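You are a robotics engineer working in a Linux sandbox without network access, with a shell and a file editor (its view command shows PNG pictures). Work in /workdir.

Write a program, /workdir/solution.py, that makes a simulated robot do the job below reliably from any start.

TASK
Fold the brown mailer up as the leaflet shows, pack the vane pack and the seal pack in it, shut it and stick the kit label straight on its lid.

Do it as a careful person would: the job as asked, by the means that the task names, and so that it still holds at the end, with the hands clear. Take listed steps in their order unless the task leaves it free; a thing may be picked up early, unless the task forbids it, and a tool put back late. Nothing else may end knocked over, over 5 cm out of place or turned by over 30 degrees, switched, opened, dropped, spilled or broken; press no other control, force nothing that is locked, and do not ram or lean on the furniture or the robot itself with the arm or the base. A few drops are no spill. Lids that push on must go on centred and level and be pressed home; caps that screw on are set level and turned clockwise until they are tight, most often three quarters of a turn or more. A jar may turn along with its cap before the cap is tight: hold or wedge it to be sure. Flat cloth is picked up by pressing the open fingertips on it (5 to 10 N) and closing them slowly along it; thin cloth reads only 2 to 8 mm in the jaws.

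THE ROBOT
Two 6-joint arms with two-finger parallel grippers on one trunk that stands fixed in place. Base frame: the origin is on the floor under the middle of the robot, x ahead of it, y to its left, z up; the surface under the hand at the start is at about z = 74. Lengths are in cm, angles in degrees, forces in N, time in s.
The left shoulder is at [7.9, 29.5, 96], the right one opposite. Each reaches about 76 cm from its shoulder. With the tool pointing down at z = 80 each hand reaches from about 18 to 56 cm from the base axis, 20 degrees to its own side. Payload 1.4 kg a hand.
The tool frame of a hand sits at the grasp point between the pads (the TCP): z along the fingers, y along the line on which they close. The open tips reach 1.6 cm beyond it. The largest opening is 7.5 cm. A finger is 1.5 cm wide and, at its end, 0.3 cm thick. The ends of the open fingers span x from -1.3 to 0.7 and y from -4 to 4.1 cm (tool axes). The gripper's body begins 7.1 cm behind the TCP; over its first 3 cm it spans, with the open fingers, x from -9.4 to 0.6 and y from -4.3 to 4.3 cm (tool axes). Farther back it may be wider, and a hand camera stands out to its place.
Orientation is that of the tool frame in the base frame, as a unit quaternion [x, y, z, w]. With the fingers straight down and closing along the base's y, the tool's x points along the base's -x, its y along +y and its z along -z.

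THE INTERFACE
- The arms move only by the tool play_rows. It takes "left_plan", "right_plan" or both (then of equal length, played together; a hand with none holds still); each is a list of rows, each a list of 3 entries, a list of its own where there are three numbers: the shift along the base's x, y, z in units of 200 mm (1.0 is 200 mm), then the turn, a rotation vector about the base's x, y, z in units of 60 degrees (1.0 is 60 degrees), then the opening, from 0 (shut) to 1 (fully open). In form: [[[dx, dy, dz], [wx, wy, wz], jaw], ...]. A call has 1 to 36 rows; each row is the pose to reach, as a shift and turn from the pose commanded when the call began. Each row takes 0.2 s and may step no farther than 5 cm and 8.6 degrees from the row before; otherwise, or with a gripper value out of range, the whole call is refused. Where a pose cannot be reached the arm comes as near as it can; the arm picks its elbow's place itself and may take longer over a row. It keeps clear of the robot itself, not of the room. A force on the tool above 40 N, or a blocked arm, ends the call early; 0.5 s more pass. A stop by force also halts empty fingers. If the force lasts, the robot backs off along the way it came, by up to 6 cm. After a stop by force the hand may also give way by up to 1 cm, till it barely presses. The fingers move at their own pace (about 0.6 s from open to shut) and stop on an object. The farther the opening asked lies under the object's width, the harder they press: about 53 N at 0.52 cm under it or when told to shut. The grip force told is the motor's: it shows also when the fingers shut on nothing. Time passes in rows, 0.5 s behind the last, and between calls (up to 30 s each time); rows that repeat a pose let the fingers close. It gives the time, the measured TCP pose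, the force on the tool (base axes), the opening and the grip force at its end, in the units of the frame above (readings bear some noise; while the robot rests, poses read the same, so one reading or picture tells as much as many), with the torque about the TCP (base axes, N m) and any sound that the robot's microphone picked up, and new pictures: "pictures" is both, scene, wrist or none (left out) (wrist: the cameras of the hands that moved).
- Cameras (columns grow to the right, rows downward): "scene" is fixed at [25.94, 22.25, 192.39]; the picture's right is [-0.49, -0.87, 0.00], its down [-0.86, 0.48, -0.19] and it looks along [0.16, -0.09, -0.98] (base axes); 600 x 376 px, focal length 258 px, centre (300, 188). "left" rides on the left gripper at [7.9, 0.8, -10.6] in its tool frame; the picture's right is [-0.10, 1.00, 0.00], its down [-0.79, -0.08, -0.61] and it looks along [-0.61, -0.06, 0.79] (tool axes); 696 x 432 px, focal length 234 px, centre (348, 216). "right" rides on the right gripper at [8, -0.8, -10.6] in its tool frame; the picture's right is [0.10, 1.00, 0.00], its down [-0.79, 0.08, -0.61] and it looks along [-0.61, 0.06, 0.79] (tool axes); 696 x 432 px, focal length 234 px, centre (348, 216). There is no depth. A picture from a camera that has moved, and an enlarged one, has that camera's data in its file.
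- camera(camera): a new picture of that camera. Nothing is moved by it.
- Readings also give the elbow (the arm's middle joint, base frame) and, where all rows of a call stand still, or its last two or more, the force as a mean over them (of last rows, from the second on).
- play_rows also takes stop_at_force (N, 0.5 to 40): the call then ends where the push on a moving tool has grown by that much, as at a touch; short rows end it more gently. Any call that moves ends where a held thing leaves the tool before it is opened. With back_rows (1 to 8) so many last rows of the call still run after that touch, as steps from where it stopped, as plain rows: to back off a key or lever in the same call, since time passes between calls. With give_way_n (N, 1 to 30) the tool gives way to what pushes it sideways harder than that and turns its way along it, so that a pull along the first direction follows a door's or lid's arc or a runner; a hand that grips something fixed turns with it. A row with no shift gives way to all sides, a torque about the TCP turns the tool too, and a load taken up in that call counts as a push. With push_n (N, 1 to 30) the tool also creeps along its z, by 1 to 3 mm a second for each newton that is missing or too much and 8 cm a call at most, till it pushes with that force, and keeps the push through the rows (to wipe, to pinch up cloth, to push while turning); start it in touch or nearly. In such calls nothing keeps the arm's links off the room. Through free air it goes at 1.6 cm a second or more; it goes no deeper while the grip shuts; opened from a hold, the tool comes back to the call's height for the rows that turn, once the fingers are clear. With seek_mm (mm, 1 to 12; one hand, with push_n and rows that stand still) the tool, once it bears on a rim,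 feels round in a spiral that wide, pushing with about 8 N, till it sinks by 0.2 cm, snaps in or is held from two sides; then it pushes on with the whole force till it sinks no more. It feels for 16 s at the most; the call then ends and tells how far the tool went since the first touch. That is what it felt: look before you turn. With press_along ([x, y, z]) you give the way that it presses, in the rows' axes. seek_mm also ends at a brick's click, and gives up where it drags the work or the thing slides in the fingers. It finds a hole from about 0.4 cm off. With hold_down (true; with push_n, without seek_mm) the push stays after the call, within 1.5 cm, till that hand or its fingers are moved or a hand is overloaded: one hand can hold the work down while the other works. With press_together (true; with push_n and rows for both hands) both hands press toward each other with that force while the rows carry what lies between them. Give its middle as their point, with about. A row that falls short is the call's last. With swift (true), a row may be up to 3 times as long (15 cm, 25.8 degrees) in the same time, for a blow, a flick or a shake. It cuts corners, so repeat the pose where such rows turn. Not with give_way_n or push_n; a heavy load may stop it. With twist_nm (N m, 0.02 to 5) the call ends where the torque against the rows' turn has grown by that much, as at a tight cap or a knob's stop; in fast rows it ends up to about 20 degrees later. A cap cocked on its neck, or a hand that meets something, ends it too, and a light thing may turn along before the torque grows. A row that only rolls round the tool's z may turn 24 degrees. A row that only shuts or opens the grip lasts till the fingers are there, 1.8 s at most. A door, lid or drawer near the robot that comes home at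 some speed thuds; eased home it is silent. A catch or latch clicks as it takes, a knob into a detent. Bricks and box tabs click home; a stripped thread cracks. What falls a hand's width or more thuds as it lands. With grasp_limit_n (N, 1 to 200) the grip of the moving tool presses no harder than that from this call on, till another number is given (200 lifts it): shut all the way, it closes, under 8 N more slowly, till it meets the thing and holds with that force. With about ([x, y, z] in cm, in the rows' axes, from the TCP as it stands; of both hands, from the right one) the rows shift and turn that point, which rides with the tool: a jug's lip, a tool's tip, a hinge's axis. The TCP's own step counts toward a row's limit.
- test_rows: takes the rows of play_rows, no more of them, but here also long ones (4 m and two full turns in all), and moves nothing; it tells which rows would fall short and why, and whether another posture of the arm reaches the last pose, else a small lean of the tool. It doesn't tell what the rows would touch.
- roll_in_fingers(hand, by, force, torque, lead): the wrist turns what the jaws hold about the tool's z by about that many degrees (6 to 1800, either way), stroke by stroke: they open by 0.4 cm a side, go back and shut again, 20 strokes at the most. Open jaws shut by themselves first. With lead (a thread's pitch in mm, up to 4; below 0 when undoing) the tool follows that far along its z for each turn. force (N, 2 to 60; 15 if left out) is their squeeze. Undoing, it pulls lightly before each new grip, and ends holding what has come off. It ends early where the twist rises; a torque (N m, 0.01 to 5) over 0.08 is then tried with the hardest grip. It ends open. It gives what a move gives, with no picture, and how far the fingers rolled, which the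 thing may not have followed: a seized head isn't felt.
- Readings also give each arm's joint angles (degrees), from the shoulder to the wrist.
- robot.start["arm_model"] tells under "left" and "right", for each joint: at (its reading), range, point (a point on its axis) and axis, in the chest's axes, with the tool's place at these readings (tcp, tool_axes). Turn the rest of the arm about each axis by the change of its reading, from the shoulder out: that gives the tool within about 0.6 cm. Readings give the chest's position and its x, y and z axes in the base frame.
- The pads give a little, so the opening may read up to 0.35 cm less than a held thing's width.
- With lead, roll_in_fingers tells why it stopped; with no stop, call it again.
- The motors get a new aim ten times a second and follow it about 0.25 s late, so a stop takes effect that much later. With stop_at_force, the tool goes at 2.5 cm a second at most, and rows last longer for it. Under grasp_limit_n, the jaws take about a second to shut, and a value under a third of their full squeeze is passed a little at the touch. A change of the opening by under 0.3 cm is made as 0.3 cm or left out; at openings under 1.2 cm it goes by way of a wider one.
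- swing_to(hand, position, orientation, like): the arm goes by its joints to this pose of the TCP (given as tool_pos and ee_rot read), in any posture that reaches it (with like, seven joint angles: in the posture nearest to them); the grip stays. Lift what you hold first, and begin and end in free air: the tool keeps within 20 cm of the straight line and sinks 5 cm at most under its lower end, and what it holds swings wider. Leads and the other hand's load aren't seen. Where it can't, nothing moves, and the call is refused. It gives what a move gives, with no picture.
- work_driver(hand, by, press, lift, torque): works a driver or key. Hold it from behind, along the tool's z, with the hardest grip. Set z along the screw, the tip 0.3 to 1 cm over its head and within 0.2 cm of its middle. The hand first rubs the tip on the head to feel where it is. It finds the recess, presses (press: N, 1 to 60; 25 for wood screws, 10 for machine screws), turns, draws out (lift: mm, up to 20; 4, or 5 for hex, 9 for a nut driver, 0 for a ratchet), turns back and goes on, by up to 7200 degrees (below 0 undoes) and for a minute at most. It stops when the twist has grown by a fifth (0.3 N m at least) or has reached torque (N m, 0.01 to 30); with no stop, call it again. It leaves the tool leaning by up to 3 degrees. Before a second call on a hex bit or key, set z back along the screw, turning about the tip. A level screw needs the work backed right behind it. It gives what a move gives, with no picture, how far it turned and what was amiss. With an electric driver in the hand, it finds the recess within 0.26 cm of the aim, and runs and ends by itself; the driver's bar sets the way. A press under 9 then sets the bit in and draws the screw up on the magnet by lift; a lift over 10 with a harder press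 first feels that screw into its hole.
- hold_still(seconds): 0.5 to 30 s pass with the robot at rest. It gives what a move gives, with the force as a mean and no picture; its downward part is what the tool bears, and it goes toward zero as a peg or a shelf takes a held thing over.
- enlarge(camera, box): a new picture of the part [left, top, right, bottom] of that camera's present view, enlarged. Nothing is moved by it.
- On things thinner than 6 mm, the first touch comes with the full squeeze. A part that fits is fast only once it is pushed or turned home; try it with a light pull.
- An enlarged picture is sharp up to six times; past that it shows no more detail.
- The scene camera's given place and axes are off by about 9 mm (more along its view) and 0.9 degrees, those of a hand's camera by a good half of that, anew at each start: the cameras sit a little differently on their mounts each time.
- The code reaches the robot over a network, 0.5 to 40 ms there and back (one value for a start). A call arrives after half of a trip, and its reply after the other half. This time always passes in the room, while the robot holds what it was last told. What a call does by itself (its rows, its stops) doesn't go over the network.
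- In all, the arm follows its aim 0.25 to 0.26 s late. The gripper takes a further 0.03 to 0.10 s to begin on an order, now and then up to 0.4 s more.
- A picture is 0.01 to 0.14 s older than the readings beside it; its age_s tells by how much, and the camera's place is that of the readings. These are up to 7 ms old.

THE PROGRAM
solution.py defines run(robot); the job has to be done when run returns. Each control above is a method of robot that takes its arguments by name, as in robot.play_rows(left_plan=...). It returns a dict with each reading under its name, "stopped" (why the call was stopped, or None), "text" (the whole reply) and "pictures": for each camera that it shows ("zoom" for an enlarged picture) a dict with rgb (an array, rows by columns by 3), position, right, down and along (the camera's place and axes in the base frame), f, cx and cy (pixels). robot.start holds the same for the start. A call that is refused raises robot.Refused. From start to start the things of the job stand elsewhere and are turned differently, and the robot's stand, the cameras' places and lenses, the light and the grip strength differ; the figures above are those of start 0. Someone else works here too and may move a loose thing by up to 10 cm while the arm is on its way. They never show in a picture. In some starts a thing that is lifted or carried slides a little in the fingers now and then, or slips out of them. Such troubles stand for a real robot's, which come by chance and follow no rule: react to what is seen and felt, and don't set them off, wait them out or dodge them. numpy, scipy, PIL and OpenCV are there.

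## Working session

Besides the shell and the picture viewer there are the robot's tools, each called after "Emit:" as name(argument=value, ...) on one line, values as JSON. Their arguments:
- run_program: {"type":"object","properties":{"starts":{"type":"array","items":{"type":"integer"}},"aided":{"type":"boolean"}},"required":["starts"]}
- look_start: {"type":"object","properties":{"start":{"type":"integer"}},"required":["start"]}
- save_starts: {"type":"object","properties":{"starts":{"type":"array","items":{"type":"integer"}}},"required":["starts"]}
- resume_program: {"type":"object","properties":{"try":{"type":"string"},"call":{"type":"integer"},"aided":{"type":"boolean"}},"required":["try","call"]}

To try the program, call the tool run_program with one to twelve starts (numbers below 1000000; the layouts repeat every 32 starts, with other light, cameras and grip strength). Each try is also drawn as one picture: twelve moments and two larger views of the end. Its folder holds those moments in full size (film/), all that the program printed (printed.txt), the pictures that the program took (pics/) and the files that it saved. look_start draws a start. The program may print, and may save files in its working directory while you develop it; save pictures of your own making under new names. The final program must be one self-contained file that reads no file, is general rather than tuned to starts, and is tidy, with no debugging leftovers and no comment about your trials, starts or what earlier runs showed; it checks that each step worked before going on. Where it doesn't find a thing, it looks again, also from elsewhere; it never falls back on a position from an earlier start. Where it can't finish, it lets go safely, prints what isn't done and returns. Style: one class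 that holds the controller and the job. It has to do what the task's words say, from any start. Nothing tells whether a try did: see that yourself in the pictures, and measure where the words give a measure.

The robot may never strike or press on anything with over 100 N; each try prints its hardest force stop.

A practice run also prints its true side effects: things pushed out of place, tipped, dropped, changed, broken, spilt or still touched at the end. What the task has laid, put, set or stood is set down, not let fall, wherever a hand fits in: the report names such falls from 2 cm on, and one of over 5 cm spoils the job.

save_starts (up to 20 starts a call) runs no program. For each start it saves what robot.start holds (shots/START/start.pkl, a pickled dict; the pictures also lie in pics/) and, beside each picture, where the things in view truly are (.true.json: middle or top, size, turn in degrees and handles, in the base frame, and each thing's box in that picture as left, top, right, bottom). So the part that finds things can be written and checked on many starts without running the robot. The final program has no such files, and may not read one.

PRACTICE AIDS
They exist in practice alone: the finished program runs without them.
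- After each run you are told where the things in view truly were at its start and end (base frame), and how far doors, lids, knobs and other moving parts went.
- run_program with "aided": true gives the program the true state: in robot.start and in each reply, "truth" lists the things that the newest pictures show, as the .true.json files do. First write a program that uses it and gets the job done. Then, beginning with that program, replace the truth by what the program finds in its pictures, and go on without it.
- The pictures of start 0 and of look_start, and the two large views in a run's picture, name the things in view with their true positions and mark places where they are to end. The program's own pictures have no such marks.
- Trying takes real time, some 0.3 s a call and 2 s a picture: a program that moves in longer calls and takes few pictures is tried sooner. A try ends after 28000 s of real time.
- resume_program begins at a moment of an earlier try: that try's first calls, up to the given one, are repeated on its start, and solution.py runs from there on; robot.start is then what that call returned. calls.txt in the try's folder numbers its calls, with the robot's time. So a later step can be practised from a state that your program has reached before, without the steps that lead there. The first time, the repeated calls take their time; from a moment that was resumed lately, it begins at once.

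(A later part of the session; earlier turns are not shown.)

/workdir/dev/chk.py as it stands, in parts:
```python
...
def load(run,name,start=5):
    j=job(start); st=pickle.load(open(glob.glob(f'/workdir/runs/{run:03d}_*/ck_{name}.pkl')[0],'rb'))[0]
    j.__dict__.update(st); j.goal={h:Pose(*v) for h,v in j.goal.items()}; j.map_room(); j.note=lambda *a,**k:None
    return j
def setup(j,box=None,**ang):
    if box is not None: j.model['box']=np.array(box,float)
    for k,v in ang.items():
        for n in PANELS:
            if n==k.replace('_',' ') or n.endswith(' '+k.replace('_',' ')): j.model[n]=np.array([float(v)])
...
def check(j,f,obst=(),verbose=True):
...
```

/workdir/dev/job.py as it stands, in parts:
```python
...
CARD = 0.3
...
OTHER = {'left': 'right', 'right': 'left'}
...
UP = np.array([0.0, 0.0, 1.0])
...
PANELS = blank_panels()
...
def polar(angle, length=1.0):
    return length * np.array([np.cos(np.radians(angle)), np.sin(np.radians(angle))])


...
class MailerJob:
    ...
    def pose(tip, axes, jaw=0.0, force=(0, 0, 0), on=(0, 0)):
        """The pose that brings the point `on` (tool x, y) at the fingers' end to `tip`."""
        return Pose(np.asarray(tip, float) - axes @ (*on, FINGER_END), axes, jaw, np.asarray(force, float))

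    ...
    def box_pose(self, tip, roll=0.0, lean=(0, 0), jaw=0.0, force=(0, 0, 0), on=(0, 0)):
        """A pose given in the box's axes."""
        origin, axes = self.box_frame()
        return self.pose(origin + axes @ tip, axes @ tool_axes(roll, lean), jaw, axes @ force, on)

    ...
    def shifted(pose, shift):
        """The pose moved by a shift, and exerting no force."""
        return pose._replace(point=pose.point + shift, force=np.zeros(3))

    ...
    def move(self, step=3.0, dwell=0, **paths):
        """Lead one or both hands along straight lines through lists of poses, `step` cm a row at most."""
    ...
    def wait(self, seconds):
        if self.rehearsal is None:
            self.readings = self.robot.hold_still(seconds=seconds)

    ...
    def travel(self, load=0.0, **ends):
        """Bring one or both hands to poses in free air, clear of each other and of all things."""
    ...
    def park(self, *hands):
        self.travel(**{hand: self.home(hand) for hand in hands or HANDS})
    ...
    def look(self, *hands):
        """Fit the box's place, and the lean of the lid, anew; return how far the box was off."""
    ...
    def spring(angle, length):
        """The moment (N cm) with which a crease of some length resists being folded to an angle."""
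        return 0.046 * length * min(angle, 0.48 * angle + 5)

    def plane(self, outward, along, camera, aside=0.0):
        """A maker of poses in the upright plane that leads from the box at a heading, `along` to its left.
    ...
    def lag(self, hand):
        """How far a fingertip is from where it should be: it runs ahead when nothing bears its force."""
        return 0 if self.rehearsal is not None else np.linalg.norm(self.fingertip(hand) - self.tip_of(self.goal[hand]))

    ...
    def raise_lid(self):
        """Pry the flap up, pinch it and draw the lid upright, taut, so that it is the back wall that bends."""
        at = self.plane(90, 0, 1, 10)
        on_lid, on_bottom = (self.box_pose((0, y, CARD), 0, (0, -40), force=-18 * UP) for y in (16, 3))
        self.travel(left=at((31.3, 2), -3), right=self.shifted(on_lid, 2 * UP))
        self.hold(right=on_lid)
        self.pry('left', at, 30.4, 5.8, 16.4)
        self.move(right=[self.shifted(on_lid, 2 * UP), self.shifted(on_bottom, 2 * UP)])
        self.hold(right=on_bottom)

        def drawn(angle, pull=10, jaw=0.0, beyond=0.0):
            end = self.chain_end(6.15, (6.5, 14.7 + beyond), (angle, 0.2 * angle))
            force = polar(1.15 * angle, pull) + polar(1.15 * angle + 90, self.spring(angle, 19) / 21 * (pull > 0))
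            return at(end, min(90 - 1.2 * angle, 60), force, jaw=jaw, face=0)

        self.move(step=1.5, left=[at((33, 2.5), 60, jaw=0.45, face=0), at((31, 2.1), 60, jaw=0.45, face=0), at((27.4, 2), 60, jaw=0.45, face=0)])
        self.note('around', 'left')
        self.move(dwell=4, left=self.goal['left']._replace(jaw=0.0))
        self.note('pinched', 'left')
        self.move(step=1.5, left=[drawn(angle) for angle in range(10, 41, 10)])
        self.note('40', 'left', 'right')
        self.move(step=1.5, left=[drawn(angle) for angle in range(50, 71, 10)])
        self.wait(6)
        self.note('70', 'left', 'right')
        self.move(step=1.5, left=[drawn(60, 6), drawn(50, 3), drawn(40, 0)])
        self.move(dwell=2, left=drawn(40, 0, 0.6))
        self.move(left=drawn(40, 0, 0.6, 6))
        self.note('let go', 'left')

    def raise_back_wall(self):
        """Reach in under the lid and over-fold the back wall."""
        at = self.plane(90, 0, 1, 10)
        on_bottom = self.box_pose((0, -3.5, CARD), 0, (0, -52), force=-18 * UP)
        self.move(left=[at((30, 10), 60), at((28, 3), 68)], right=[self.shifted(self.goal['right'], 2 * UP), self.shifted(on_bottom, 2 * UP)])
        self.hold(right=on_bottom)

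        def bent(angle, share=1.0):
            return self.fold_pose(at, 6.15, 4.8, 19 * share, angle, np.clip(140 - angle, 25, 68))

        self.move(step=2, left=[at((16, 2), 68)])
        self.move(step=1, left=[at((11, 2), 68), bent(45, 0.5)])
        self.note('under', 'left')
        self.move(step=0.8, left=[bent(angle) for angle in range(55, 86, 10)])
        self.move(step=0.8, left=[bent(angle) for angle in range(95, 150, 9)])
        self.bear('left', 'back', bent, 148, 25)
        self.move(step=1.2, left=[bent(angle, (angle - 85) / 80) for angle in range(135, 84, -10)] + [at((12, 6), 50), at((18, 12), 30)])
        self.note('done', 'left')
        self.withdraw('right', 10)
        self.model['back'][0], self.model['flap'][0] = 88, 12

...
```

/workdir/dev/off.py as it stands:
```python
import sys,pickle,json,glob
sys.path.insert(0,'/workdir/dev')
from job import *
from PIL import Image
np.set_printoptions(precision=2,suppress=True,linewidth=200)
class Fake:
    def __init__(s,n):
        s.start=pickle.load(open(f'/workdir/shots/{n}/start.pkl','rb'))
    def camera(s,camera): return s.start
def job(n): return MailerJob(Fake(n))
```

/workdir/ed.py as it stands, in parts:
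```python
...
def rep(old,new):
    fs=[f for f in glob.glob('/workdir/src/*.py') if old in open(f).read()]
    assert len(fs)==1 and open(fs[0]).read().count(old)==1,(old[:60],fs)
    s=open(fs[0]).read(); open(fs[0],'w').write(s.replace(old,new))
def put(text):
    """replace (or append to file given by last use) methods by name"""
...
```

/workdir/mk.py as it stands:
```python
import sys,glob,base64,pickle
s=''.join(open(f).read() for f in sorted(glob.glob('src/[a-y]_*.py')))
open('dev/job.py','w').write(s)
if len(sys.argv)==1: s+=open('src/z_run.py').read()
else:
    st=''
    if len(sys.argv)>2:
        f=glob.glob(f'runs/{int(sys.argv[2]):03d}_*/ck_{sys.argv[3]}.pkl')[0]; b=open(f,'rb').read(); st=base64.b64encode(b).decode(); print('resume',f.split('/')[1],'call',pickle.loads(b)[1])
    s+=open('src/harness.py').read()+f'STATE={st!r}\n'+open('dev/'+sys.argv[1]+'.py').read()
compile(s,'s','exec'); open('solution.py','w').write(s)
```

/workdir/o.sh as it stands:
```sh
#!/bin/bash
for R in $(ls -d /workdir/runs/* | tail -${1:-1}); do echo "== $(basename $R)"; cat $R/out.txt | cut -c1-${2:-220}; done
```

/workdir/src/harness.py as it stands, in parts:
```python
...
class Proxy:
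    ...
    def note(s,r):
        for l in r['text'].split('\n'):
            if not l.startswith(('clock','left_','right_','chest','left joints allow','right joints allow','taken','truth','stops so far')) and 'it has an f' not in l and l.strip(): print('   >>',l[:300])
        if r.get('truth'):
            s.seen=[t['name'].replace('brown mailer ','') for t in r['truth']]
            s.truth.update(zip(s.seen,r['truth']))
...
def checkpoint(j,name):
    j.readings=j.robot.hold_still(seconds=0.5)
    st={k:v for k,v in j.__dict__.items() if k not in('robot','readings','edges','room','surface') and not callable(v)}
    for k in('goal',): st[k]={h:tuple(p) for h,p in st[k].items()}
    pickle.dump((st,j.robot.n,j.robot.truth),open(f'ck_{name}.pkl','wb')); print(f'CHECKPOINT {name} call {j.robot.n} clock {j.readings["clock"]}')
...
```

```bash
cd /workdir; cat src/c_vision.py src/d_things.py src/f_packs.py
```

```text
    # ------------------------------------------------------------------ cameras

    def picture(self, camera, around=None, width=60.0):
        """A new picture; with `around`, an enlarged one that spans `width` cm about that point."""
        if camera in HANDS:
            self.wait(0.5)
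        picture = self.prepared(camera, self.robot.camera(camera=camera)['pictures'][camera])
        if around is None:
            return picture
        size = np.array(picture['rgb'].shape[1::-1])
        (middle,), (depth,) = self.project(picture, [around])
        half = size / 2 * np.clip(picture['f'] * width / depth / size[1], 1 / 6, 1)
        middle = np.clip(middle, half, size - half)
        reply = self.robot.enlarge(camera=camera, box=[int(round(v)) for v in (*middle - half, *middle + half)])
        return self.prepared(camera, reply['pictures']['zoom'])

    def prepared(self, camera, picture):
        """The picture with what the fits need: its source, the hand's reading, and how brown it is."""
        colour = cv2.GaussianBlur(picture['rgb'].astype(np.float32), (0, 0), 0.8)
        return dict(picture, camera=camera, colour=colour, light=colour.mean(2),
                    brown=colour[..., 0] - self.table_tint * colour[..., 2],
                    hand=self.read_pose(camera) if camera in HANDS else None)

    def camera_pose(self, picture):
        """The corrected place and axes (right, down, along) of the camera that took a picture."""
        place = np.array(picture['position'], float)
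        axes = np.column_stack([picture['right'], picture['down'], picture['along']])
        error = self.model[picture['camera']][-6:]
        if picture['hand']:
            read_point, read_axes = picture['hand']
            point, true_axes = self.true_pose(picture['camera'], read_point, read_axes)
            place, axes = point + true_axes @ read_axes.T @ (place - read_point), true_axes @ read_axes.T @ axes
        return place + axes @ error[:3], axes @ turn(*error[3:])

    def project(self, picture, points, camera=None):
        """The pixels and depths of points."""
        place, axes = camera or self.camera_pose(picture)
        local = (np.asarray(points, float) - place) @ axes
        depth = local[..., 2]
        return local[..., :2] / np.maximum(depth, 0.5)[..., None] * picture['f'] + (picture['cx'], picture['cy']), depth

    @staticmethod
    def sample(image, pixels):
        return map_coordinates(image, [pixels[..., 1] - 0.5, pixels[..., 0] - 0.5], order=1, mode='nearest')

    def top_view(self, picture, corner, size, scale, height=0.0):
        """The picture laid on a level plane: rows run along x and columns along y, `scale` to the cm."""
        x, y = np.meshgrid(*(corner[i] + np.arange(int(size[i] * scale)) / scale for i in (0, 1)), indexing='ij')
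        pixels, depth = self.project(picture, np.stack([x, y, np.full_like(x, TABLE + height)], -1))
        pixels = np.where(depth[..., None] > 1, pixels - 0.5, -9).astype(np.float32)
        return cv2.remap(picture['colour'], pixels[..., 0], pixels[..., 1], cv2.INTER_LINEAR)

    # ------------------------------------------------------------------ the model of the mailer

    @staticmethod
    def edge_samples():
        """Points along the edges of all panels, with the edges' directions and the panels' numbers."""
        points, directions, owners = [], [], []
        for number, panel in enumerate(PANELS.values()):
            corners = np.array([(x, y, 0.0) for x, y in panel.outline])
            for start, end in zip(corners, np.roll(corners, -1, 0)):
                length = np.linalg.norm(end - start)
                for along in np.arange(0.4, length - 0.3, 0.6):
                    points.append(start + (end - start) * along / length)
                    directions.append((end - start) / length)
                    owners.append(number)
        return np.array(points), np.array(directions), np.array(owners)

    @staticmethod
    def surface_samples():
        """Points all over the panels, with the panels' numbers."""
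        grid = np.stack(np.meshgrid(np.arange(-23.2, 23.3, 1.16), np.arange(-12.4, 30.4, 1.18)), -1).reshape(-1, 2)
        samples = [(x, y, CARD / 2, number) for number, panel in enumerate(PANELS.values()) for x, y in grid
                   if cv2.pointPolygonTest(np.float32(panel.outline), (x, y), False) >= 0]
        return np.array(samples)[:, :3], np.array(samples)[:, 3].astype(int)

    def panel_frames(self):
        """For each panel the rotation and the shift that take it from the flat blank to its place."""
        frames = {}
        for name, panel in PANELS.items():
            if panel.parent is None:
                frames[name] = self.box_frame()[::-1]
                continue
            axes, shift = frames[panel.parent]
            fold = turn(*self.model[name][0] * np.array([panel.outward[1], -panel.outward[0], 0]))
            crease = np.array([*panel.crease, CARD / 2])
            frames[name] = axes @ fold, shift + axes @ (crease - fold @ crease)
        return np.array([frame[0] for frame in frames.values()]), np.array([frame[1] for frame in frames.values()])

    @staticmethod
    def placed(frames, points, owners):
        return np.einsum('nij,nj->ni', frames[0][owners], points) + frames[1][owners]

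    def faces(self):
        """The corners of both faces of each panel, in the base frame."""
        return [np.array([(x, y, z) for x, y in panel.outline]) @ axes.T + shift
                for panel, axes, shift in zip(PANELS.values(), *self.panel_frames()) for z in (0, CARD)]

    def silhouette(self, picture):
        """The part of a picture that the model covers."""
        camera = self.camera_pose(picture)
        mask = np.zeros(picture['light'].shape, np.uint8)
        for corners in self.faces():
            rim = np.concatenate([np.linspace(a, b, 8) for a, b in zip(corners, np.roll(corners, -1, 0))])
            pixels, depth = self.project(picture, rim, camera)
            if (depth > 1).sum() > 2:
                cv2.fillPoly(mask, [np.round((pixels[depth > 1] - 0.5) * 8).astype(np.int32)], 1, shift=3)
        return mask

    def outline_matches(self, picture, reach, panels):
        """Points of the model's silhouette, each with the nearest edge from brown to not brown within `reach` cm."""
        points, directions, owners = self.edges
        frames, camera, mask = self.panel_frames(), self.camera_pose(picture), self.silhouette(picture)
        under, over, ahead = (self.project(picture, self.placed(frames, points + shift, owners), camera)
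                              for shift in (0, CARD * UP, 0.05 * directions))
        normal = (ahead[0] - under[0])[:, ::-1] * (1, -1)
        normal /= np.linalg.norm(normal, axis=1, keepdims=True) + 1e-9
        middle, thick = (under[0] + over[0]) / 2, ((over[0] - under[0]) * normal).sum(1)
        probe = normal * (2.5 + np.abs(thick) / 2)[:, None]
        outward = self.sample(mask, middle - probe).astype(int) - self.sample(mask, middle + probe)
        size = np.array(mask.shape[::-1])
        keep = (outward != 0) & (under[1] > 2) & (middle > 4).all(1) & (middle < size - 4).all(1)
        keep &= np.isin(np.array(list(PANELS))[owners], list(panels))
        upper = (thick * outward > 0)[keep, None]
        normal, depth = (normal * outward[:, None])[keep], under[1][keep]
        pixels = np.where(upper, over[0][keep], under[0][keep])
        scale = picture['f'] / depth
        steps = np.linspace(-1, 1, 41) * np.clip(reach * scale, 2.5, 60)[:, None]
        line = pixels[:, None] + steps[..., None] * normal[:, None]
        gap = normal[:, None] * np.maximum(1.5, steps[:, -1:] / 12)[..., None]
        inside, outside = self.sample(picture['brown'], line - gap), self.sample(picture['brown'], line + gap)
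        light = self.sample(picture['light'], line + 2 * gap)
        drop = (inside - outside) * (outside < 0.6 * inside) * (light > 0.3 * np.median(picture['light']))
        best = (drop * (1 - 0.4 * np.linspace(-1, 1, 41) ** 2)).argmax(1)
        peak = drop[np.arange(len(best)), best]
        weight = np.maximum(drop - 0.6 * peak[:, None], 0) * (np.abs(np.arange(41) - best[:, None]) < 12) + 1e-9
        offset = (weight * steps).sum(1) / weight.sum(1)
        found = peak > 9
        return dict(points=(points[keep] + upper * CARD * UP)[found], owners=owners[keep][found],
                    seen=(pixels + offset[:, None] * normal)[found], normal=normal[found], scale=scale[found])

    def fit(self, pictures, free, reaches=(1.5, 0.8, 0.4), panels=PANELS):
        """Adjust the parts of the model named in `free`, each with its spread, to the outlines in the pictures.

        Returns the number of matched outline points of each panel that end within 2 mm.
        """
        spread = np.concatenate([np.broadcast_to(value, self.model[name].shape) for name, value in free.items()])
        prior = np.concatenate([self.model[name] for name in free])
        cuts = np.cumsum([len(self.model[name]) for name in free])[:-1]

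        def misses(change):
            self.model.update(zip(free, np.split(prior + change * spread, cuts)))
            frames = self.panel_frames()
            return np.concatenate([
                ((self.project(picture, self.placed(frames, match['points'], match['owners']))[0] - match['seen'])
                 * match['normal']).sum(1) / match['scale'] for picture, match in zip(pictures, matches)])

        change = np.zeros(len(prior))
        for reach in reaches:
            matches = [self.outline_matches(picture, reach, panels) for picture in pictures]
            miss = misses(change)
            slopes = np.column_stack([misses(change + nudge) - miss for nudge in 1e-3 * np.eye(len(prior))]) / 1e-3
            step = np.zeros(len(prior))
            for tolerance in reach * np.array([0.6, 0.4, 0.3, 0.2, 0.2, 0.2]):
                weight = (1 + ((miss + slopes @ step) / tolerance) ** 2) ** -1.5 / (0.25 + 0.3 * reach) ** 2
                step = -np.linalg.solve(slopes.T @ (slopes * weight[:, None]) + np.eye(len(prior)),
                                        slopes.T @ (weight * miss) + change)
            change += step
            miss = misses(change)
        owners = np.concatenate([match['owners'] for match in matches])
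        return dict(zip(PANELS, np.bincount(owners[np.abs(miss) < 0.2], minlength=len(PANELS))))

    def search_box(self, picture, yaws):
        """Put the model, folded as it is, where it covers the brown of a scene picture best; return the share."""
        corner, size = np.array([-10, -70]), (110, 140)
        view = self.top_view(picture, corner, size, 1)
        light = view.mean(2)
        brown = view[..., 0] - self.table_tint * view[..., 2] > 0.16 * light + 3
        votes = np.where(brown, 1, -1.0 * (light > 0.5 * np.median(light))).astype(np.float32)
        camera, (x, y, _) = self.camera_pose(picture)[0], self.model['box']
        results = []
        for yaw in yaws:
            self.model['box'] = np.array([x, y, yaw])
            mask = np.zeros((73, 73), np.uint8)
            for corners in self.faces():
                shadow = camera + (corners - camera) * (camera[2] - TABLE) / (camera[2] - corners[:, 2:])
                cv2.fillPoly(mask, [np.round((shadow[:, 1::-1] - (y, x) + 36) * 8).astype(np.int32)], 1, shift=3)
            template = 2.0 * mask - cv2.dilate(mask, np.ones((5, 5), np.uint8))
            scores = cv2.matchTemplate(np.pad(votes, 36), template.astype(np.float32), cv2.TM_CCORR)
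            best = np.unravel_index(scores.argmax(), scores.shape)
            results.append((scores.max() / np.abs(template).sum(), *(corner + best), yaw))
        share, *box = max(results)
        self.model['box'] = np.array(box, float)
        return share

    def find_blank(self):
        """Find the flat blank in a scene picture, and return that picture."""
        picture = self.picture('scene')
        view = self.top_view(picture, (24, -50), (44, 110), 1).reshape(-1, 3)
        view = view[view.mean(1) > np.median(view.mean(1))]
        self.table_tint = float(np.median(view[:, 0] / view[:, 2]))
        self.model['box'] = np.array([40.0, 0, 0])
        if self.search_box(self.prepared('scene', picture), range(-180, 180, 4)) < 0.45:
            raise RuntimeError('the blank is not in view')
        picture = self.picture('scene', self.box_frame()[0] + self.box_frame()[1] @ (0, 7, 0), 62)
        self.fit([picture], {'box': (3, 3, 5)}, (2.5, 1.2, 0.6))
        return picture

    def calibrate(self):
        """Estimate the errors of both arms and all cameras from pictures of the blank."""
        arm = np.r_[1, 1.5, 2, 4, 2, 2, [0.7] * 3, [0.4] * 3, [0.4] * 3]
        free = {'box': 3, 'scene': np.r_[0.6, 0.6, 1.0, [0.6] * 3], 'left': arm, 'right': arm}
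        pictures = [self.find_blank()]
        middle = self.box_frame()[0] + self.box_frame()[1] @ (0, 5, 0)
        x, y = np.clip(middle[:2], (34, -6), (40, 6))
        for ahead, aside, height, roll, lean in ((-6, 17, 24, -25, (0, 0)), (-3, 13, 14, -85, (0, 0)),
                                                 (0, 12, 13, 0, (0, 40)), (4, 13, 13, -20, (-30, 10)),
                                                 (-2, 13, 14, 45, (0, 0)), (0, 22, 13, -60, (10, -15))):
            self.travel(**{hand: self.pose((x + ahead, y + side * aside, TABLE + height),
                                           tool_axes(side * roll, (lean[0], side * lean[1])), 1.0)
                           for hand, side in SIDE.items()})
            pictures += [self.picture(hand) for hand in HANDS]
            if len(pictures) == 3:
                self.fit(pictures, free, (5, 4, 3, 2, 1, 0.5))
        return self.fit(pictures, free, (2, 1.2, 0.8, 0.5, 0.3))


    # ------------------------------------------------------------------ the other things

    def find_rectangle(self, picture, around, span, size, shade):
        """The (x, y, yaw) of the rectangle whose four edges show best in a `shade` of the picture, and how well.

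        `size` is its length, width and height over the table; `span` is the side of the square searched.
        """
        middle, yaws = np.array(around[:2], float), np.arange(0, 180, 5)
        for scale, side in ((2.5, span + size[0]), (10, 1.3 * size[0] + 2)):
            corner = middle - side / 2
            view = shade(self.top_view(picture, corner, (side, side), scale, size[2]))
            view = cv2.morphologyEx(view, cv2.MORPH_CLOSE, np.ones((2 * int(0.25 * scale) + 3,) * 2, np.uint8))
            view = cv2.GaussianBlur(view, (0, 0), max(0.8, 0.12 * scale))
            slopes = np.stack(np.gradient(view), -1) * scale
            slopes /= np.hypot(np.linalg.norm(slopes, axis=2, keepdims=True), 0.25)
            half = int(0.7 * size[0] * scale)
            results = []
            for yaw in yaws:
                edges = []
                for quarter in range(4):
                    normal, along = polar(yaw + 90 * quarter), polar(yaw + 90 * quarter + 90)
                    ends = [half + scale * (normal * size[quarter % 2] / 2 + along * end * size[1 - quarter % 2])
                            for end in (-0.42, 0.42)]
                    line = np.zeros((2 * half + 1,) * 2, np.uint8)
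                    cv2.line(line, *(np.round(end[::-1] * 16).astype(int) for end in ends), 255, 1, cv2.LINE_AA, 4)
                    inward = -slopes @ normal - 0.5 * np.abs(slopes @ along)
                    edges.append(cv2.filter2D(inward, -1, line / line.sum()))
                scores = (np.min(edges, 0) + np.mean(edges, 0)) / 2
                best = np.unravel_index(scores.argmax(), scores.shape)
                results.append((scores.max(), *(corner + np.array(best) / scale), yaw))
            score, x, y, yaw = max(results)
            middle, yaws = np.array([x, y]), yaw + np.arange(-5, 5.1, 0.5)
        return np.array([x, y, yaw]), score

    @staticmethod
    def whiteness(view):
        return np.log(view[..., 0] + 20)

    @staticmethod
    def blueness(view):
        return np.clip((view[..., 2] - view[..., 0]) / 150, 0.1, None)

    def spot(self, name, picture, around, span):
        """Note where a pack or the label lies, if it shows in the picture; return whether it does."""
        shade = self.blueness if name == 'vane pack' else self.whiteness
        place, score = self.find_rectangle(picture, around, span, PACKS.get(name, LABEL), shade)
        if score < 0.5:
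            return False
        if name == 'label':
            view = self.top_view(picture, place[:2] - 11, (22, 22), 1, LABEL[2]).mean(2)
            dark = np.argwhere(view < 0.4 * np.percentile(view, 90)) - 11
            if len(dark) < 30:
                return False
            place[2] = wrap(place[2] + 180 * (dark.mean(0) @ polar(place[2]) < 0))
        self.things[name] = place
        self.map_room()
        return True

    def find(self, name):
        """Find a pack or the label: from above, and if need be with a hand's camera from several places."""
        hand = 'right' if name == 'label' else 'left'
        side = SIDE[hand]
        middle = np.array([44, 31 * side, TABLE])
        if self.spot(name, self.picture('scene', middle, 66), middle, 56):
            return
        for x, y, roll in ((27, 22, 20), (29, 46, -20), (40, 28, 0), (30, 34, 60)):
            self.travel(**{hand: self.pose((x, y * side, TABLE + 24), tool_axes(roll * side), 1.0)})
            if any(self.spot(name, picture, middle, 56)
                   for picture in (self.picture(hand), self.picture('scene', middle, 66))):
                return
        raise RuntimeError(f'the {name} is not to be seen')

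    def find_backdrop(self):
        """Mark what stands along the back of the table: all that lies behind the first edge seen there."""
        picture = self.picture('scene')
        masked = dict(picture, colour=self.silhouette(picture).astype(np.float32))
        view, known = (self.top_view(source, ROOM_CORNER, ROOM_SIZE, 1) for source in (picture, masked))
        edges = np.linalg.norm(np.gradient(view, axis=0), axis=2) > 0.07 * np.median(view)
        cells = np.moveaxis(np.indices(ROOM_SIZE[:2]), 0, -1) + ROOM_CORNER[:2]
        edges &= (distance_transform_edt(known < 0.5) > 2.5) & (cells[..., 0] > 56)
        for name, place in self.things.items():
            middle = place[:2] + polar(place[2], 3.3 * (name == 'label'))
            edges &= np.linalg.norm(cells - middle, axis=2) > (7 if name in PACKS else 13)
        edges = cv2.morphologyEx(edges.astype(np.uint8), cv2.MORPH_OPEN, np.ones((1, 3), np.uint8))
        self.backdrop = (np.cumsum(edges, 0) > 0) & (np.abs(cells[..., 1]) < 45)
        self.map_room()

    def map_room(self):
        """Work out, for each cubic centimetre over the table, how far it is from all but the mailer."""
        cells = np.moveaxis(np.indices(ROOM_SIZE), 0, -1) + (*ROOM_CORNER[:2], 0)
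        x, z = cells[..., 0], cells[..., 2]
        taken = self.backdrop[..., None] | ((x <= 7) & (z <= 25)) | ((x <= 18) & (z >= 6) & (z <= 17))
        for name, place in self.things.items():
            local = (cells - (*place[:2], 0)) @ turn(z=place[2])
            blocks = [(0, PACKS[name])] if name in PACKS else [(0, LABEL), (3.3, FEEDER)]
            for ahead, size in blocks:
                taken |= (np.abs(local - (ahead, 0, 0)) <= np.array(size) * (0.5, 0.5, 1) + 0.3).all(-1)
        self.room = distance_transform_edt(~taken) - distance_transform_edt(taken)

    def room_at(self, points):
        return map_coordinates(self.room, np.moveaxis(points - ROOM_CORNER, -1, 0), order=1, mode='nearest')

    def survey(self):
        """Find all things on the table."""
        self.park()
        self.calibrate()
        self.park()
        for name in (*PACKS, 'label'):
            self.find(name)
        self.find_backdrop()

    # ------------------------------------------------------------------ the packs

    def pack_pose(self, place, lean, height=0.0):
        """The left hand's pose, open across the width of a pack that lies at (x, y, yaw)."""
        return self.pose((*place[:2], TABLE + height + 0.5), turn(z=place[2]) @ tool_axes(0, lean), 1.0)

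    def pull_nearer(self, name):
        """Draw a pack toward the left arm with a fingertip on its top."""
        tip = np.array([*self.things[name][:2], TABLE + PACKS[name][2]])
        home = heading(self.mount['left'] - tip)
        axes, pull = tool_axes(home + 180, polar(home, 38)), np.r_[polar(home, 8), 0]
        self.travel(left=self.pose(tip + 2 * UP, axes))
        self.move(step=0.7, left=[self.pose(tip + shift, axes, force=-6 * UP) for shift in (0, pull)]
                  + [self.pose(tip + pull + 3 * UP, axes)])
        self.things[name][:2] += pull[:2]

    def pick_pack(self, name, leans):
        """Grip a pack with one of the leans, the easiest; return that lean."""
        for _ in range(5):
            place = self.things.pop(name)
            self.map_room()
            grips = [(place + (0, 0, flip), lean) for lean in leans for flip in (0, 180)]
            eases = [min(self.margin('left', self.pack_pose(*grip, height)) for height in (0, 7)) for grip in grips]
            place, lean = grips[np.argmax(np.minimum(eases, 12))]
            self.things[name] = place
            if max(eases) < 2:
                self.pull_nearer(name)
                self.park('left')
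                self.find(name)
                continue
            self.travel(left=self.pack_pose(place, lean, 7))
            self.trim('left')
            if not self.spot(name, self.picture('left'), place, 24):
                self.park('left')
                self.find(name)
                continue
            miss = self.things[name] - place
            miss[2] = wrap(miss[2], 180)
            if np.linalg.norm(miss * (1, 1, 0.2)) > 3:
                continue
            grip = self.pack_pose(place + miss, lean)
            self.move(step=1.5, left=[self.shifted(grip, 3 * UP), grip])
            self.move(dwell=4, left=grip._replace(jaw=0.0))
            if abs(self.opening('left') - PACKS[name][1]) < 0.6:
                return lean
            self.move(dwell=2, left=grip)
            self.move(left=self.shifted(grip, 7 * UP))
        raise RuntimeError(f'the {name} cannot be gripped')

    def set_pack_down(self, name, pose):
        """Carry the gripped pack over, set it down at a pose and let go."""
        pose = pose._replace(jaw=0.0)
        self.move(step=2, left=self.shifted(self.goal['left'], 4 * UP))
        self.travel(4.0, left=self.shifted(pose, 3 * UP))
        self.move(step=0.6, left=self.shifted(pose, -0.1 * UP))
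        loose = pose._replace(jaw=(PACKS[name][1] + 1.2) / JAW_SPAN)
        self.move(dwell=3, left=loose)
        self.move(step=2, left=self.shifted(loose, 7 * UP))

    def clear_packs(self):
        """Put the packs aside, so that the blank has room to be turned."""
        for name in sorted(PACKS, key=lambda name: -self.things[name][1]):
            if self.things[name][1] > 50:
                continue
            lean = self.pick_pack(name, [(along, across) for across in (0, -8, 8) for along in (0, -15, 15, -30, 30)])
            del self.things[name]
            self.map_room()
            places = [np.array([x, 54.0, 0]) for x in range(28, 46, 2)]
            place = max(places, key=lambda place: min(self.room_at(np.array([[*place[:2], TABLE]]))[0], 7.5))
            self.things[name] = place
            self.set_pack_down(name, self.pack_pose(place, lean))
            self.map_room()
```

```bash
cd /workdir; cat > /tmp/e.py <<'EOF'
from ed import *
put('''
    def pry(self, hand, name, along, held):
        """Raise the free edge of the front wall or the flap by friction, so far that it stays off the table.

        The other hand holds the card down `held` cm behind that edge. The push grows slowly, since a
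        fingertip that jerks over the table hops on to the card.
        """
        way, other = PANELS[name].outward[1], OTHER[hand]
        crease, edge = way * PANELS[name].crease[1], max(way * y for _, y in PANELS[name].outline)
        length = 2 * max(x for x, _ in PANELS[name].outline)

        def bent(angle, press, off=0.0):
            return at((crease + off, 0.2) + polar(angle, edge - crease), -5 - self.SLOPE * angle,
                      polar(angle + 90, self.spring(angle, length) / (edge - crease)) - polar(angle, press) - (0, 2.5 * (angle < 1)))

        def push(poses):
            self.move(step=0.7, **{hand: poses, other: [hold._replace(force=hold.force - pose.force * (0.6, 0.6, 0)) for pose in poses]})

        for _ in range(4):
            at = self.plane(90 * way, along, way, 8)
            hold = self.box_pose((along, way * (edge - held), CARD), 0, (0, -40 * way), force=-18 * UP)
            self.travel(**{hand: at((edge + 1, 2), -5), other: self.shifted(hold, 2 * UP)})
            self.hold(**{other: hold})
            push([at((edge + 0.8 * max(1 - press / 4, 0), 0.2), -5, (-press, -np.interp(press, (4, 12), (2.5, 3.5))))
                  for press in (*np.arange(0, 6, 0.5), *np.linspace(6, self.FF, 6))])
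            self.note('caught', hand)
            if self.lag(hand) < 2:
                push([bent(angle, np.interp(angle, (20, 50), (self.FF, 8))) for angle in range(0, 51, 5)])
                self.wait(2)
            self.note('pried', hand, cam=hand)
            if self.lag(hand) < 2.5:
                push([bent(32, 7), bent(20, 3), bent(16, 0, 1.5), at((edge + 1.5, 3), -5)])
                self.move(**{other: [self.shifted(hold, 0), self.shifted(hold, 2 * UP)]})
                self.model[name][0] = 20
                return
            push([self.shifted(self.goal[hand], 3 * UP), at((edge + 1.5, 3), -5)])
            self.move(**{other: [self.shifted(hold, 0), self.shifted(hold, 2 * UP)]})
            self.look(hand)
        raise RuntimeError(f'the {name} does not rise')
''')
EOF
python /tmp/e.py; cat > dev/x12.py <<'EOF'
def experiment(j):
    j.FF=12; j.SLOPE=0.3
    j.pry('right','front',-2.6,17); j.note('front')
    j.pry('left','flap',0,16); j.note('flap')
EOF
cat > /tmp/c.py <<'EOF'
import sys; sys.path.insert(0,'/workdir/dev')
from chk import *
j=load(35,'C'); j.FF=12; j.SLOPE=0.3; j.look=lambda *a:0
print(check(j,lambda:j.pry('right','front',-2.6,17),verbose=False)); print(check(j,lambda:j.pry('left','flap',0,16),verbose=False))
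EOF
cat dev/job.py | head -20; python mk.py x12 35 C; python /tmp/c.py
```

```text
"""Fold a roll-end mailer, pack two packs in it, shut it and label it, with two soft arms.

Lengths are in cm, angles in degrees and forces in N. Box axes: x along the front wall, y from the
front wall toward the lid, z up, with the origin on the table under the middle of the bottom.
"""
from collections import namedtuple

import cv2
import numpy as np
from scipy.ndimage import distance_transform_edt, map_coordinates, minimum_filter
from scipy.sparse.csgraph import dijkstra
from scipy.spatial import KDTree
from scipy.spatial.transform import Rotation

TABLE = 74.0
CARD = 0.3
HANDS = ('left', 'right')
SIDE = {'left': 1, 'right': -1}
OTHER = {'left': 'right', 'right': 'left'}
DOWN = np.diag([-1.0, 1.0, -1.0])
resume 035_start5 call 115
[38.44  7.51  3.49 99.    4.89]
[47.15  9.99  6.49 99.    4.89]
```

Emit:
resume_program(try="035_start5", call=115, aided=true)

```text
start 5: the program ran to its end; ended at 229 s after 33 calls; force stops 0; side effects: none; picture: runs/068_start5/film.png
truly, at the start (base frame, cm): brown mailer middle [38.9, -1.4, 74.1], turned -93.0 degrees; vane pack middle [37.3, 35.7, 74.9], turned -81.0 degrees; brown mailer inside top [39.3, -1.4, 74.3], turned -93.0 degrees; seal pack middle [53.7, 22.4, 74.8], turned 74.0 degrees; kit label middle [55.7, -31.2, 81.5], turned -119.0 degrees; brown mailer right front ear middle [29.1, -13.2, 74.1], turned to -0.0 degrees (shut 90.0, open 0.0); brown mailer right outer wall middle [38.3, -14.4, 74.1], turned to 0.0 degrees (shut 90.0, open 0.0); brown mailer right wall top middle [38.2, -18.0, 74.1], turned to 0.0 degrees (shut 90.0, open 0.0); brown mailer front wall middle [29.6, -0.9, 74.1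], turned to 0.0 degrees (shut 90.0, open 0.0); brown mailer right inner wall middle [38.0, -21.5, 74.1], turned to 0.0 degrees (shut 90.0, open 0.0); brown mailer right back ear middle [47.6, -14.0, 74.1], turned to 0.0 degrees (shut 90.0, open 0.0); brown mailer back wall middle [48.3, -1.8, 74.1], turned to -0.0 degrees (shut 90.0, open 0.0); brown mailer left front ear middle [30.2, 11.3, 74.1], turned to -0.0 degrees (shut 90.0, open 0.0); brown mailer left outer wall middle [39.5, 11.7, 74.1], turned to 0.0 degrees (shut 90.0, open 0.0); brown mailer right lid wing middle [57.1, -13.3, 74.1], turned to 0.0 degrees (shut 90.0, open 0.0); brown mailer lid middle [57.5, -2.2, 74.1], turned to -0.0 degrees (shut 90.0, open 0.0)
truly, at the end (base frame, cm): brown mailer middle [36.6, 0.2, 74.2], turned -1.0 degrees; vane pack middle [28.5, 54.1, 74.9], turned -180.0 degrees; brown mailer inside top [36.6, 0.6, 74.3], turned -1.0 degrees; seal pack middle [39.8, 54.2, 74.8], turned 0.0 degrees; kit label middle [55.7, -31.2, 81.5], turned -119.0 degrees; brown mailer back wall middle [36.8, 9.6, 74.2], turned to -0.1 degrees (shut 90.0, open 0.0); brown mailer tuck flap middle [37.1, 27.3, 75.7], turned to 31.3 degrees (shut 90.0, open 0.0); brown mailer lid middle [37.0, 18.8, 74.1], turned to 0.0 degrees (shut 90.0, open 0.0); brown mailer left lid wing middle [25.8, 19.1, 74.2], turned to 0.4 degrees (shut 90.0, open 0.0); brown mailer left back ear middle [24.6, 9.7, 74.2], turned to 0.2 degrees (shut 90.0, open 0.0); brown mailer right lid wing middle [48.1, 18.7, 74.2], turned to 0.4 degrees (shut 90.0, open 0.0); brown mailer right back ear middle [49.0, 9.2, 74.2], turned to 0.2 degrees (shut 90.0, open 0.0); brown mailer left outer wall middle [23.5, 0.4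, 74.2], turned to 0.2 degrees (shut 90.0, open 0.0); brown mailer right outer wall middle [49.7, 0.0, 74.2], turned to 0.2 degrees (shut 90.0, open 0.0); brown mailer left wall top middle [20.0, 0.5, 74.2], turned to 0.3 degrees (shut 90.0, open 0.0); brown mailer right wall top middle [53.3, -0.1, 74.2], turned to 0.3 degrees (shut 90.0, open 0.0)
truly, parts that move: brown mailer right front ear turns from 90 (shut) to 0 (open) degrees: -0 at the start, -0.1 to -0 on the way, -0.1 at the end; brown mailer right outer wall turns from 90 (shut) to 0 (open) degrees: 0 at the start, 0 to 1 on the way, 0.2 at the end; brown mailer right wall top turns from 90 (shut) to 0 (open) degrees: 0 at the start, 0 to 0.4 on the way, 0.3 at the end; brown mailer front wall turns from 90 (shut) to 0 (open) degrees: 0 at the start, 0 to 18.3 on the way, 4.6 at the end; brown mailer right inner wall turns from 90 (shut) to 0 (open) degrees: 0 at the start, 0 to 0 on the way, -0 at the end; brown mailer right back ear turns from 90 (shut) to 0 (open) degrees: 0 at the start, 0 to 0.2 on the way, 0.2 at the end; brown mailer back wall turns from 90 (shut) to 0 (open) degrees: -0 at the start, -0.1 to 7.8 on the way, -0.1 at the end; brown mailer left front ear turns from 90 (shut) to 0 (open) degrees: -0 at the start, -0 to 0.1 on the way, 0 at the end
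```

```bash
cd /workdir; ./o.sh 1 190
```

```text
== 068_start5
181 #119 caught  box [36.6, -0.1] -1.0 tilt 0 r [ -2.94 -12.38   0.15] want [ -2.6  -12.95   0.23] F [ -1.99 -11.12   0.3 ] w 0.0
186 #122 pried front=18 back=8 lo=1 box [36.6, 0.0] -1.0 tilt 8 r [ -2.94 -11.64   4.71] want [ -2.6  -10.61   5.28] F [ -0.79 -10.71  -0.1 ] w 0.0
190 #125 front front=5 box [36.6, 0.0] -1.0 tilt 0
201 #129 caught front=5? box [36.6, 0.0] -1.0 tilt 0 l [-0.34 30.34  0.01] want [ 0.   30.7   0.23] F [-0.5  9.3  5.3] w 0.0
207 #132 pried front=5? flap=8 box [36.6, 0.0] -1.0 tilt 0 l [-0.06 25.99  3.98] want [-0.   28.61  4.75] F [-1.11  0.49  0.8 ] w 0.0
220 #142 caught front=5? flap=8 box [36.6, 0.2] -1.0 tilt 0 l [-0.3  30.46  0.04] want [ 0.   30.7   0.23] F [0.8  8.21 4.3 ] w 0.0
225 #145 pried front=5? flap=61 box [36.6, 0.2] -1.0 tilt 0 l [-0.14 28.02  4.44] want [-0.   28.61  4.75] F [-0.67  5.99  1.9 ] w 0.0
229 #148 flap front=5? flap=31 box [36.6, 0.2] -1.0 tilt 0
real 50 cpu 2
```

```bash
cd /workdir; cat > /tmp/e.py <<'EOF'
from ed import *
rep('''        at = self.plane(90, 0, 1, 10)
        on_lid, on_bottom = (self.box_pose((0, y, CARD), 0, (0, -40), force=-18 * UP) for y in (16, 3))
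        self.travel(left=at((31.3, 2), -3), right=self.shifted(on_lid, 2 * UP))
        self.hold(right=on_lid)
        self.pry('left', at, 30.4, 5.8, 16.4)
        self.move(right=[self.shifted(on_lid, 2 * UP), self.shifted(on_bottom, 2 * UP)])
''','''        self.pry('left', 'flap', 0, 15)
        at = self.plane(90, 0, 1, 10)
        on_bottom = self.box_pose((0, 3, CARD), 0, (0, -40), force=-18 * UP)
        self.move(right=self.shifted(on_bottom, 2 * UP))
''')
rep("-5 - self.SLOPE * angle","-5 - 0.15 * angle")
rep("np.linspace(6, self.FF, 6)","range(6, 13)")
rep("(self.FF, 8))) for angle in range(0, 51, 5)","(12, 8))) for angle in range(0, 46, 5)")
rep("(0, -40 * way), force","(0, -43 * way), force")
rep("on_bottom = self.box_pose((0, -3.5, CARD), 0, (0, -52), force=-18 * UP)","on_bottom = self.box_pose((0, -3.5, CARD), 0, (0, -46), force=-18 * UP)")
EOF
python /tmp/e.py; cat > dev/x12.py <<'EOF'
def experiment(j):
    j.pry('right','front',-2.6,13.5); j.note('front')
    j.raise_lid(); j.note('lid'); j.raise_back_wall(); j.note('back')
    j.park(); j.look(); print(j.model['box'],j.model['back']); checkpoint(j,'back')
EOF
cat > /tmp/c.py <<'EOF'
import sys; sys.path.insert(0,'/workdir/dev')
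from chk import *
j=load(35,'C'); j.look=lambda *a:0
print(check(j,lambda:j.pry('right','front',-2.6,13.5),verbose=False)); print(check(j,j.raise_lid,verbose=False));
setup(j,front=24)
print(check(j,j.raise_back_wall,obst=['front'],verbose=False))
EOF
python mk.py x12 35 C; python /tmp/c.py
```

```text
resume 035_start5 call 115
[47.55  8.79  3.49 99.    4.48]
[29.88 12.05  2.82 99.    3.63]
[19.74 11.46  2.32  0.76  1.86]
```

Emit:
resume_program(try="035_start5", call=115, aided=true)

```text
start 5: the program ran to its end; ended at 311 s after 79 calls; force stops 0; side effects: none; picture: runs/069_start5/film.png
truly, at the start (base frame, cm): brown mailer middle [38.9, -1.4, 74.1], turned -93.0 degrees; vane pack middle [37.3, 35.7, 74.9], turned -81.0 degrees; brown mailer inside top [39.3, -1.4, 74.3], turned -93.0 degrees; seal pack middle [53.7, 22.4, 74.8], turned 74.0 degrees; kit label middle [55.7, -31.2, 81.5], turned -119.0 degrees; brown mailer right front ear middle [29.1, -13.2, 74.1], turned to -0.0 degrees (shut 90.0, open 0.0); brown mailer right outer wall middle [38.3, -14.4, 74.1], turned to 0.0 degrees (shut 90.0, open 0.0); brown mailer right wall top middle [38.2, -18.0, 74.1], turned to 0.0 degrees (shut 90.0, open 0.0); brown mailer front wall middle [29.6, -0.9, 74.1], turned to 0.0 degrees (shut 90.0, open 0.0); brown mailer right inner wall middle [38.0, -21.5, 74.1], turned to 0.0 degrees (shut 90.0, open 0.0); brown mailer right back ear middle [47.6, -14.0, 74.1], turned to 0.0 degrees (shut 90.0, open 0.0); brown mailer back wall middle [48.3, -1.8, 74.1], turned to -0.0 degrees (shut 90.0, open 0.0); brown mailer left front ear middle [30.2, 11.3, 74.1], turned to -0.0 degrees (shut 90.0, open 0.0); brown mailer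 left outer wall middle [39.5, 11.7, 74.1], turned to 0.0 degrees (shut 90.0, open 0.0); brown mailer right lid wing middle [57.1, -13.3, 74.1], turned to 0.0 degrees (shut 90.0, open 0.0); brown mailer lid middle [57.5, -2.2, 74.1], turned to -0.0 degrees (shut 90.0, open 0.0)
truly, at the end (base frame, cm): brown mailer middle [36.5, 0.2, 74.1], turned -1.0 degrees; vane pack middle [28.5, 54.1, 74.9], turned -180.0 degrees; brown mailer inside top [36.5, 0.6, 74.3], turned -1.0 degrees; seal pack middle [39.8, 54.2, 74.8], turned 0.0 degrees; kit label middle [55.7, -31.2, 81.5], turned -119.0 degrees; brown mailer tuck flap middle [36.5, 6.4, 95.5], turned to 10.5 degrees (shut 90.0, open 0.0); brown mailer left lid wing middle [25.4, 6.8, 86.7], turned to 0.1 degrees (shut 90.0, open 0.0); label feeder middle [58.6, -32.8, 77.7], turned -119.0 degrees; brown mailer lid middle [36.5, 6.7, 86.6], turned to 0.1 degrees (shut 90.0, open 0.0); brown mailer left back ear middle [24.4, 7.4, 77.2], turned to -18.2 degrees (shut 90.0, open 0.0); brown mailer left front ear middle [24.2, -8.7, 75.5], turned to 0.1 degrees (shut 90.0, open 0.0); brown mailer front wall middle [36.4, -8.9, 75.5], turned to 24.7 degrees (shut 90.0, open 0.0); brown mailer right lid wing middle [47.7, 6.6, 86.7], turned to 0.1 degrees (shut 90.0, open 0.0); brown mailer back wall middle [36.5, 6.4, 77.4], turned to 88.5 degrees (shut 90.0, open 0.0)
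truly, parts that move: brown mailer right front ear turns from 90 (shut) to 0 (open) degrees: -0 at the start, -0 to -0 on the way, 0 at the end; brown mailer right outer wall turns from 90 (shut) to 0 (open) degrees: 0 at the start, 0 to 0.1 on the way, 0 at the end; brown mailer right wall top turns from 90 (shut) to 0 (open) degrees: 0 at the start, 0 to 0.4 on the way, 0.3 at the end; brown mailer front wall turns from 90 (shut) to 0 (open) degrees: 0 at the start, 0 to 50.3 on the way, 24.7 at the end; brown mailer right inner wall turns from 90 (shut) to 0 (open) degrees: 0 at the start, 0 to 0 on the way, -0 at the end; brown mailer right back ear turns from 90 (shut) to 0 (open) degrees: 0 at the start, -35.7 to 0.1 on the way, -18.2 at the end; brown mailer back wall turns from 90 (shut) to 0 (open) degrees: -0 at the start, -0 to 148.7 on the way, 88.5 at the end; brown mailer left front ear turns from 90 (shut) to 0 (open) degrees: -0 at the start, -0 to 0.1 on the way, 0.1 at the end
```

```bash
cd /workdir; ./o.sh 1 150
```

```text
== 069_start5
181 #119 caught  box [36.6, -0.2] -1.0 tilt 0 r [ -2.74 -12.44   0.18] want [ -2.6  -12.95   0.23] F [ 5.66 -6.04 -1.5 ] w 0.0
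186 #122 pried front=7 box [36.6, -0.1] -1.0 tilt 0 r [-1.45 -6.7   4.72] want [ -2.6  -11.04   4.86] F [-0.68 -1.51  0.6 ] w 0.0
199 #132 caught front=7 box [36.6, -0.2] -1.0 tilt 0 r [ -3.02 -12.53   0.13] want [ -2.6  -12.95   0.23] F [ -1.18 -11.61   3.2 ] w 0.0
204 #135 pried front=50 box [36.6, -0.2] -1.0 tilt 0 r [ -2.93 -10.48   4.42] want [ -2.6  -11.04   4.86] F [-0.82 -7.91  1.4 ] w 0.0
208 #138 front front=25 box [36.6, -0.2] -1.0 tilt 0
219 #142 caught front=25? box [36.6, -0.1] -1.0 tilt 0 l [-0.27 30.28  0.01] want [ 0.   30.7   0.23] F [-2.49  8.87  2.9 ] w 0.0
224 #145 pried front=25? flap=42 box [36.6, -0.1] -1.0 tilt 0 l [-0.09 28.91  3.99] want [ 0.   28.99  4.36] F [-0.26  6.   -0.1 ] w 0.0
235 #151 around front=25 flap=20 box [36.6, -0.1] -1.0 tilt 0 l [ 0.06 27.38  1.97] want [ 0.  27.4  2. ] F [ 3.24  6.13 -3.9 ] w 3.41
237 #153 pinched front=25 flap=28 box [36.6, 0.0] -1.0 tilt 0 l [-0.01 27.2   2.1 ] want [ 0.  27.4  2. ] F [ 0.29  0.8  -0.2 ] w 0.2
240 #155 40 front=25 back=38 lid=8 flap=5 box [36.6, 0.1] 0.0 tilt 0 l [ 0.2  21.96 15.04] want [ 0.   20.97 15.1 ] F [ 4.11 -0.46 -6.1 ] w 0.2 r [-0.
249 #158 70 front=25 back=76 lid=6 flap=3 box [36.5, 0.3] 1.0 tilt 0 l [ 0.33 10.16 21.5 ] want [-0.    9.91 20.73] F [ 1.09  1.11 -7.1 ] w 0.22 r [-0
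254 #162 let go front=25 back=36 flap=11 box [36.5, 0.4] 0.0 tilt 0 l [-0.18 24.83 19.53] want [ 0.   24.98 19.56] F [-2.69 -1.33 -1.4 ] w 4.49
254 #163 lid front=25 back=36 flap=11 box [36.5, 0.4] 0.0 tilt 0
262 #168 under front=25 back=47 flap=11? box [36.5, 0.3] -1.0 tilt 0 l [-0.09  9.53  3.36] want [0.   9.76 3.16] F [ 0.68  2.21 -3.3 ] w 0.0
269 #173 bear 154 front=25 back=145 lid=-3 flap=13 lbe=-22 rbe=-22 box [36.5, 0.3] -1.0 tilt 0 l [-0.06  3.07  2.5 ] want [-0.    2.17  2.25] F [ 2.74
270 #176 bear 157 front=25 back=146 lid=-5 flap=11 lbe=-27 rbe=-27 box [36.5, 0.3] -1.0 tilt 0 l [-0.09  3.    2.38] want [-0.    2.06  2.03] F [ 0.53
274 #179 bear 158 front=25 back=147 lid=-6 flap=11 lbe=-29 rbe=-29 box [36.5, 0.3] -1.0 tilt 0 l [-0.08  2.98  2.31] want [-0.    2.04  1.98] F [ 0.13
281 #182 bear 157 front=25 back=148 lid=-6 flap=10 lbe=-32 rbe=-32 box [36.5, 0.2] -1.0 tilt 0 l [-0.09  2.94  2.29] want [-0.    2.05  2.01] F [-3.49
289 #185 bear 156 front=25 back=149 lid=-7 flap=9 lbe=-35 rbe=-35 box [36.5, 0.2] -1.0 tilt 0 l [-0.07  2.9   2.31] want [-0.    2.08  2.08] F [ 0.94 
305 #188 done front=25 back=88 flap=10 lbe=-36? rbe=-18 box [36.5, 0.2] -1.0 tilt 0 l [-0.14 18.2  11.74] want [ 0.   18.26 11.85] F [ 4.29  0.94 -2.7
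307 #190 back front=25 back=88 flap=10 lbe=-18 rbe=-18 box [36.5, 0.2] -1.0 tilt 0
[36.28  0.19 -0.22] [88.92]
CHECKPOINT back call 194 clock 311.2
real 137 cpu 2
```

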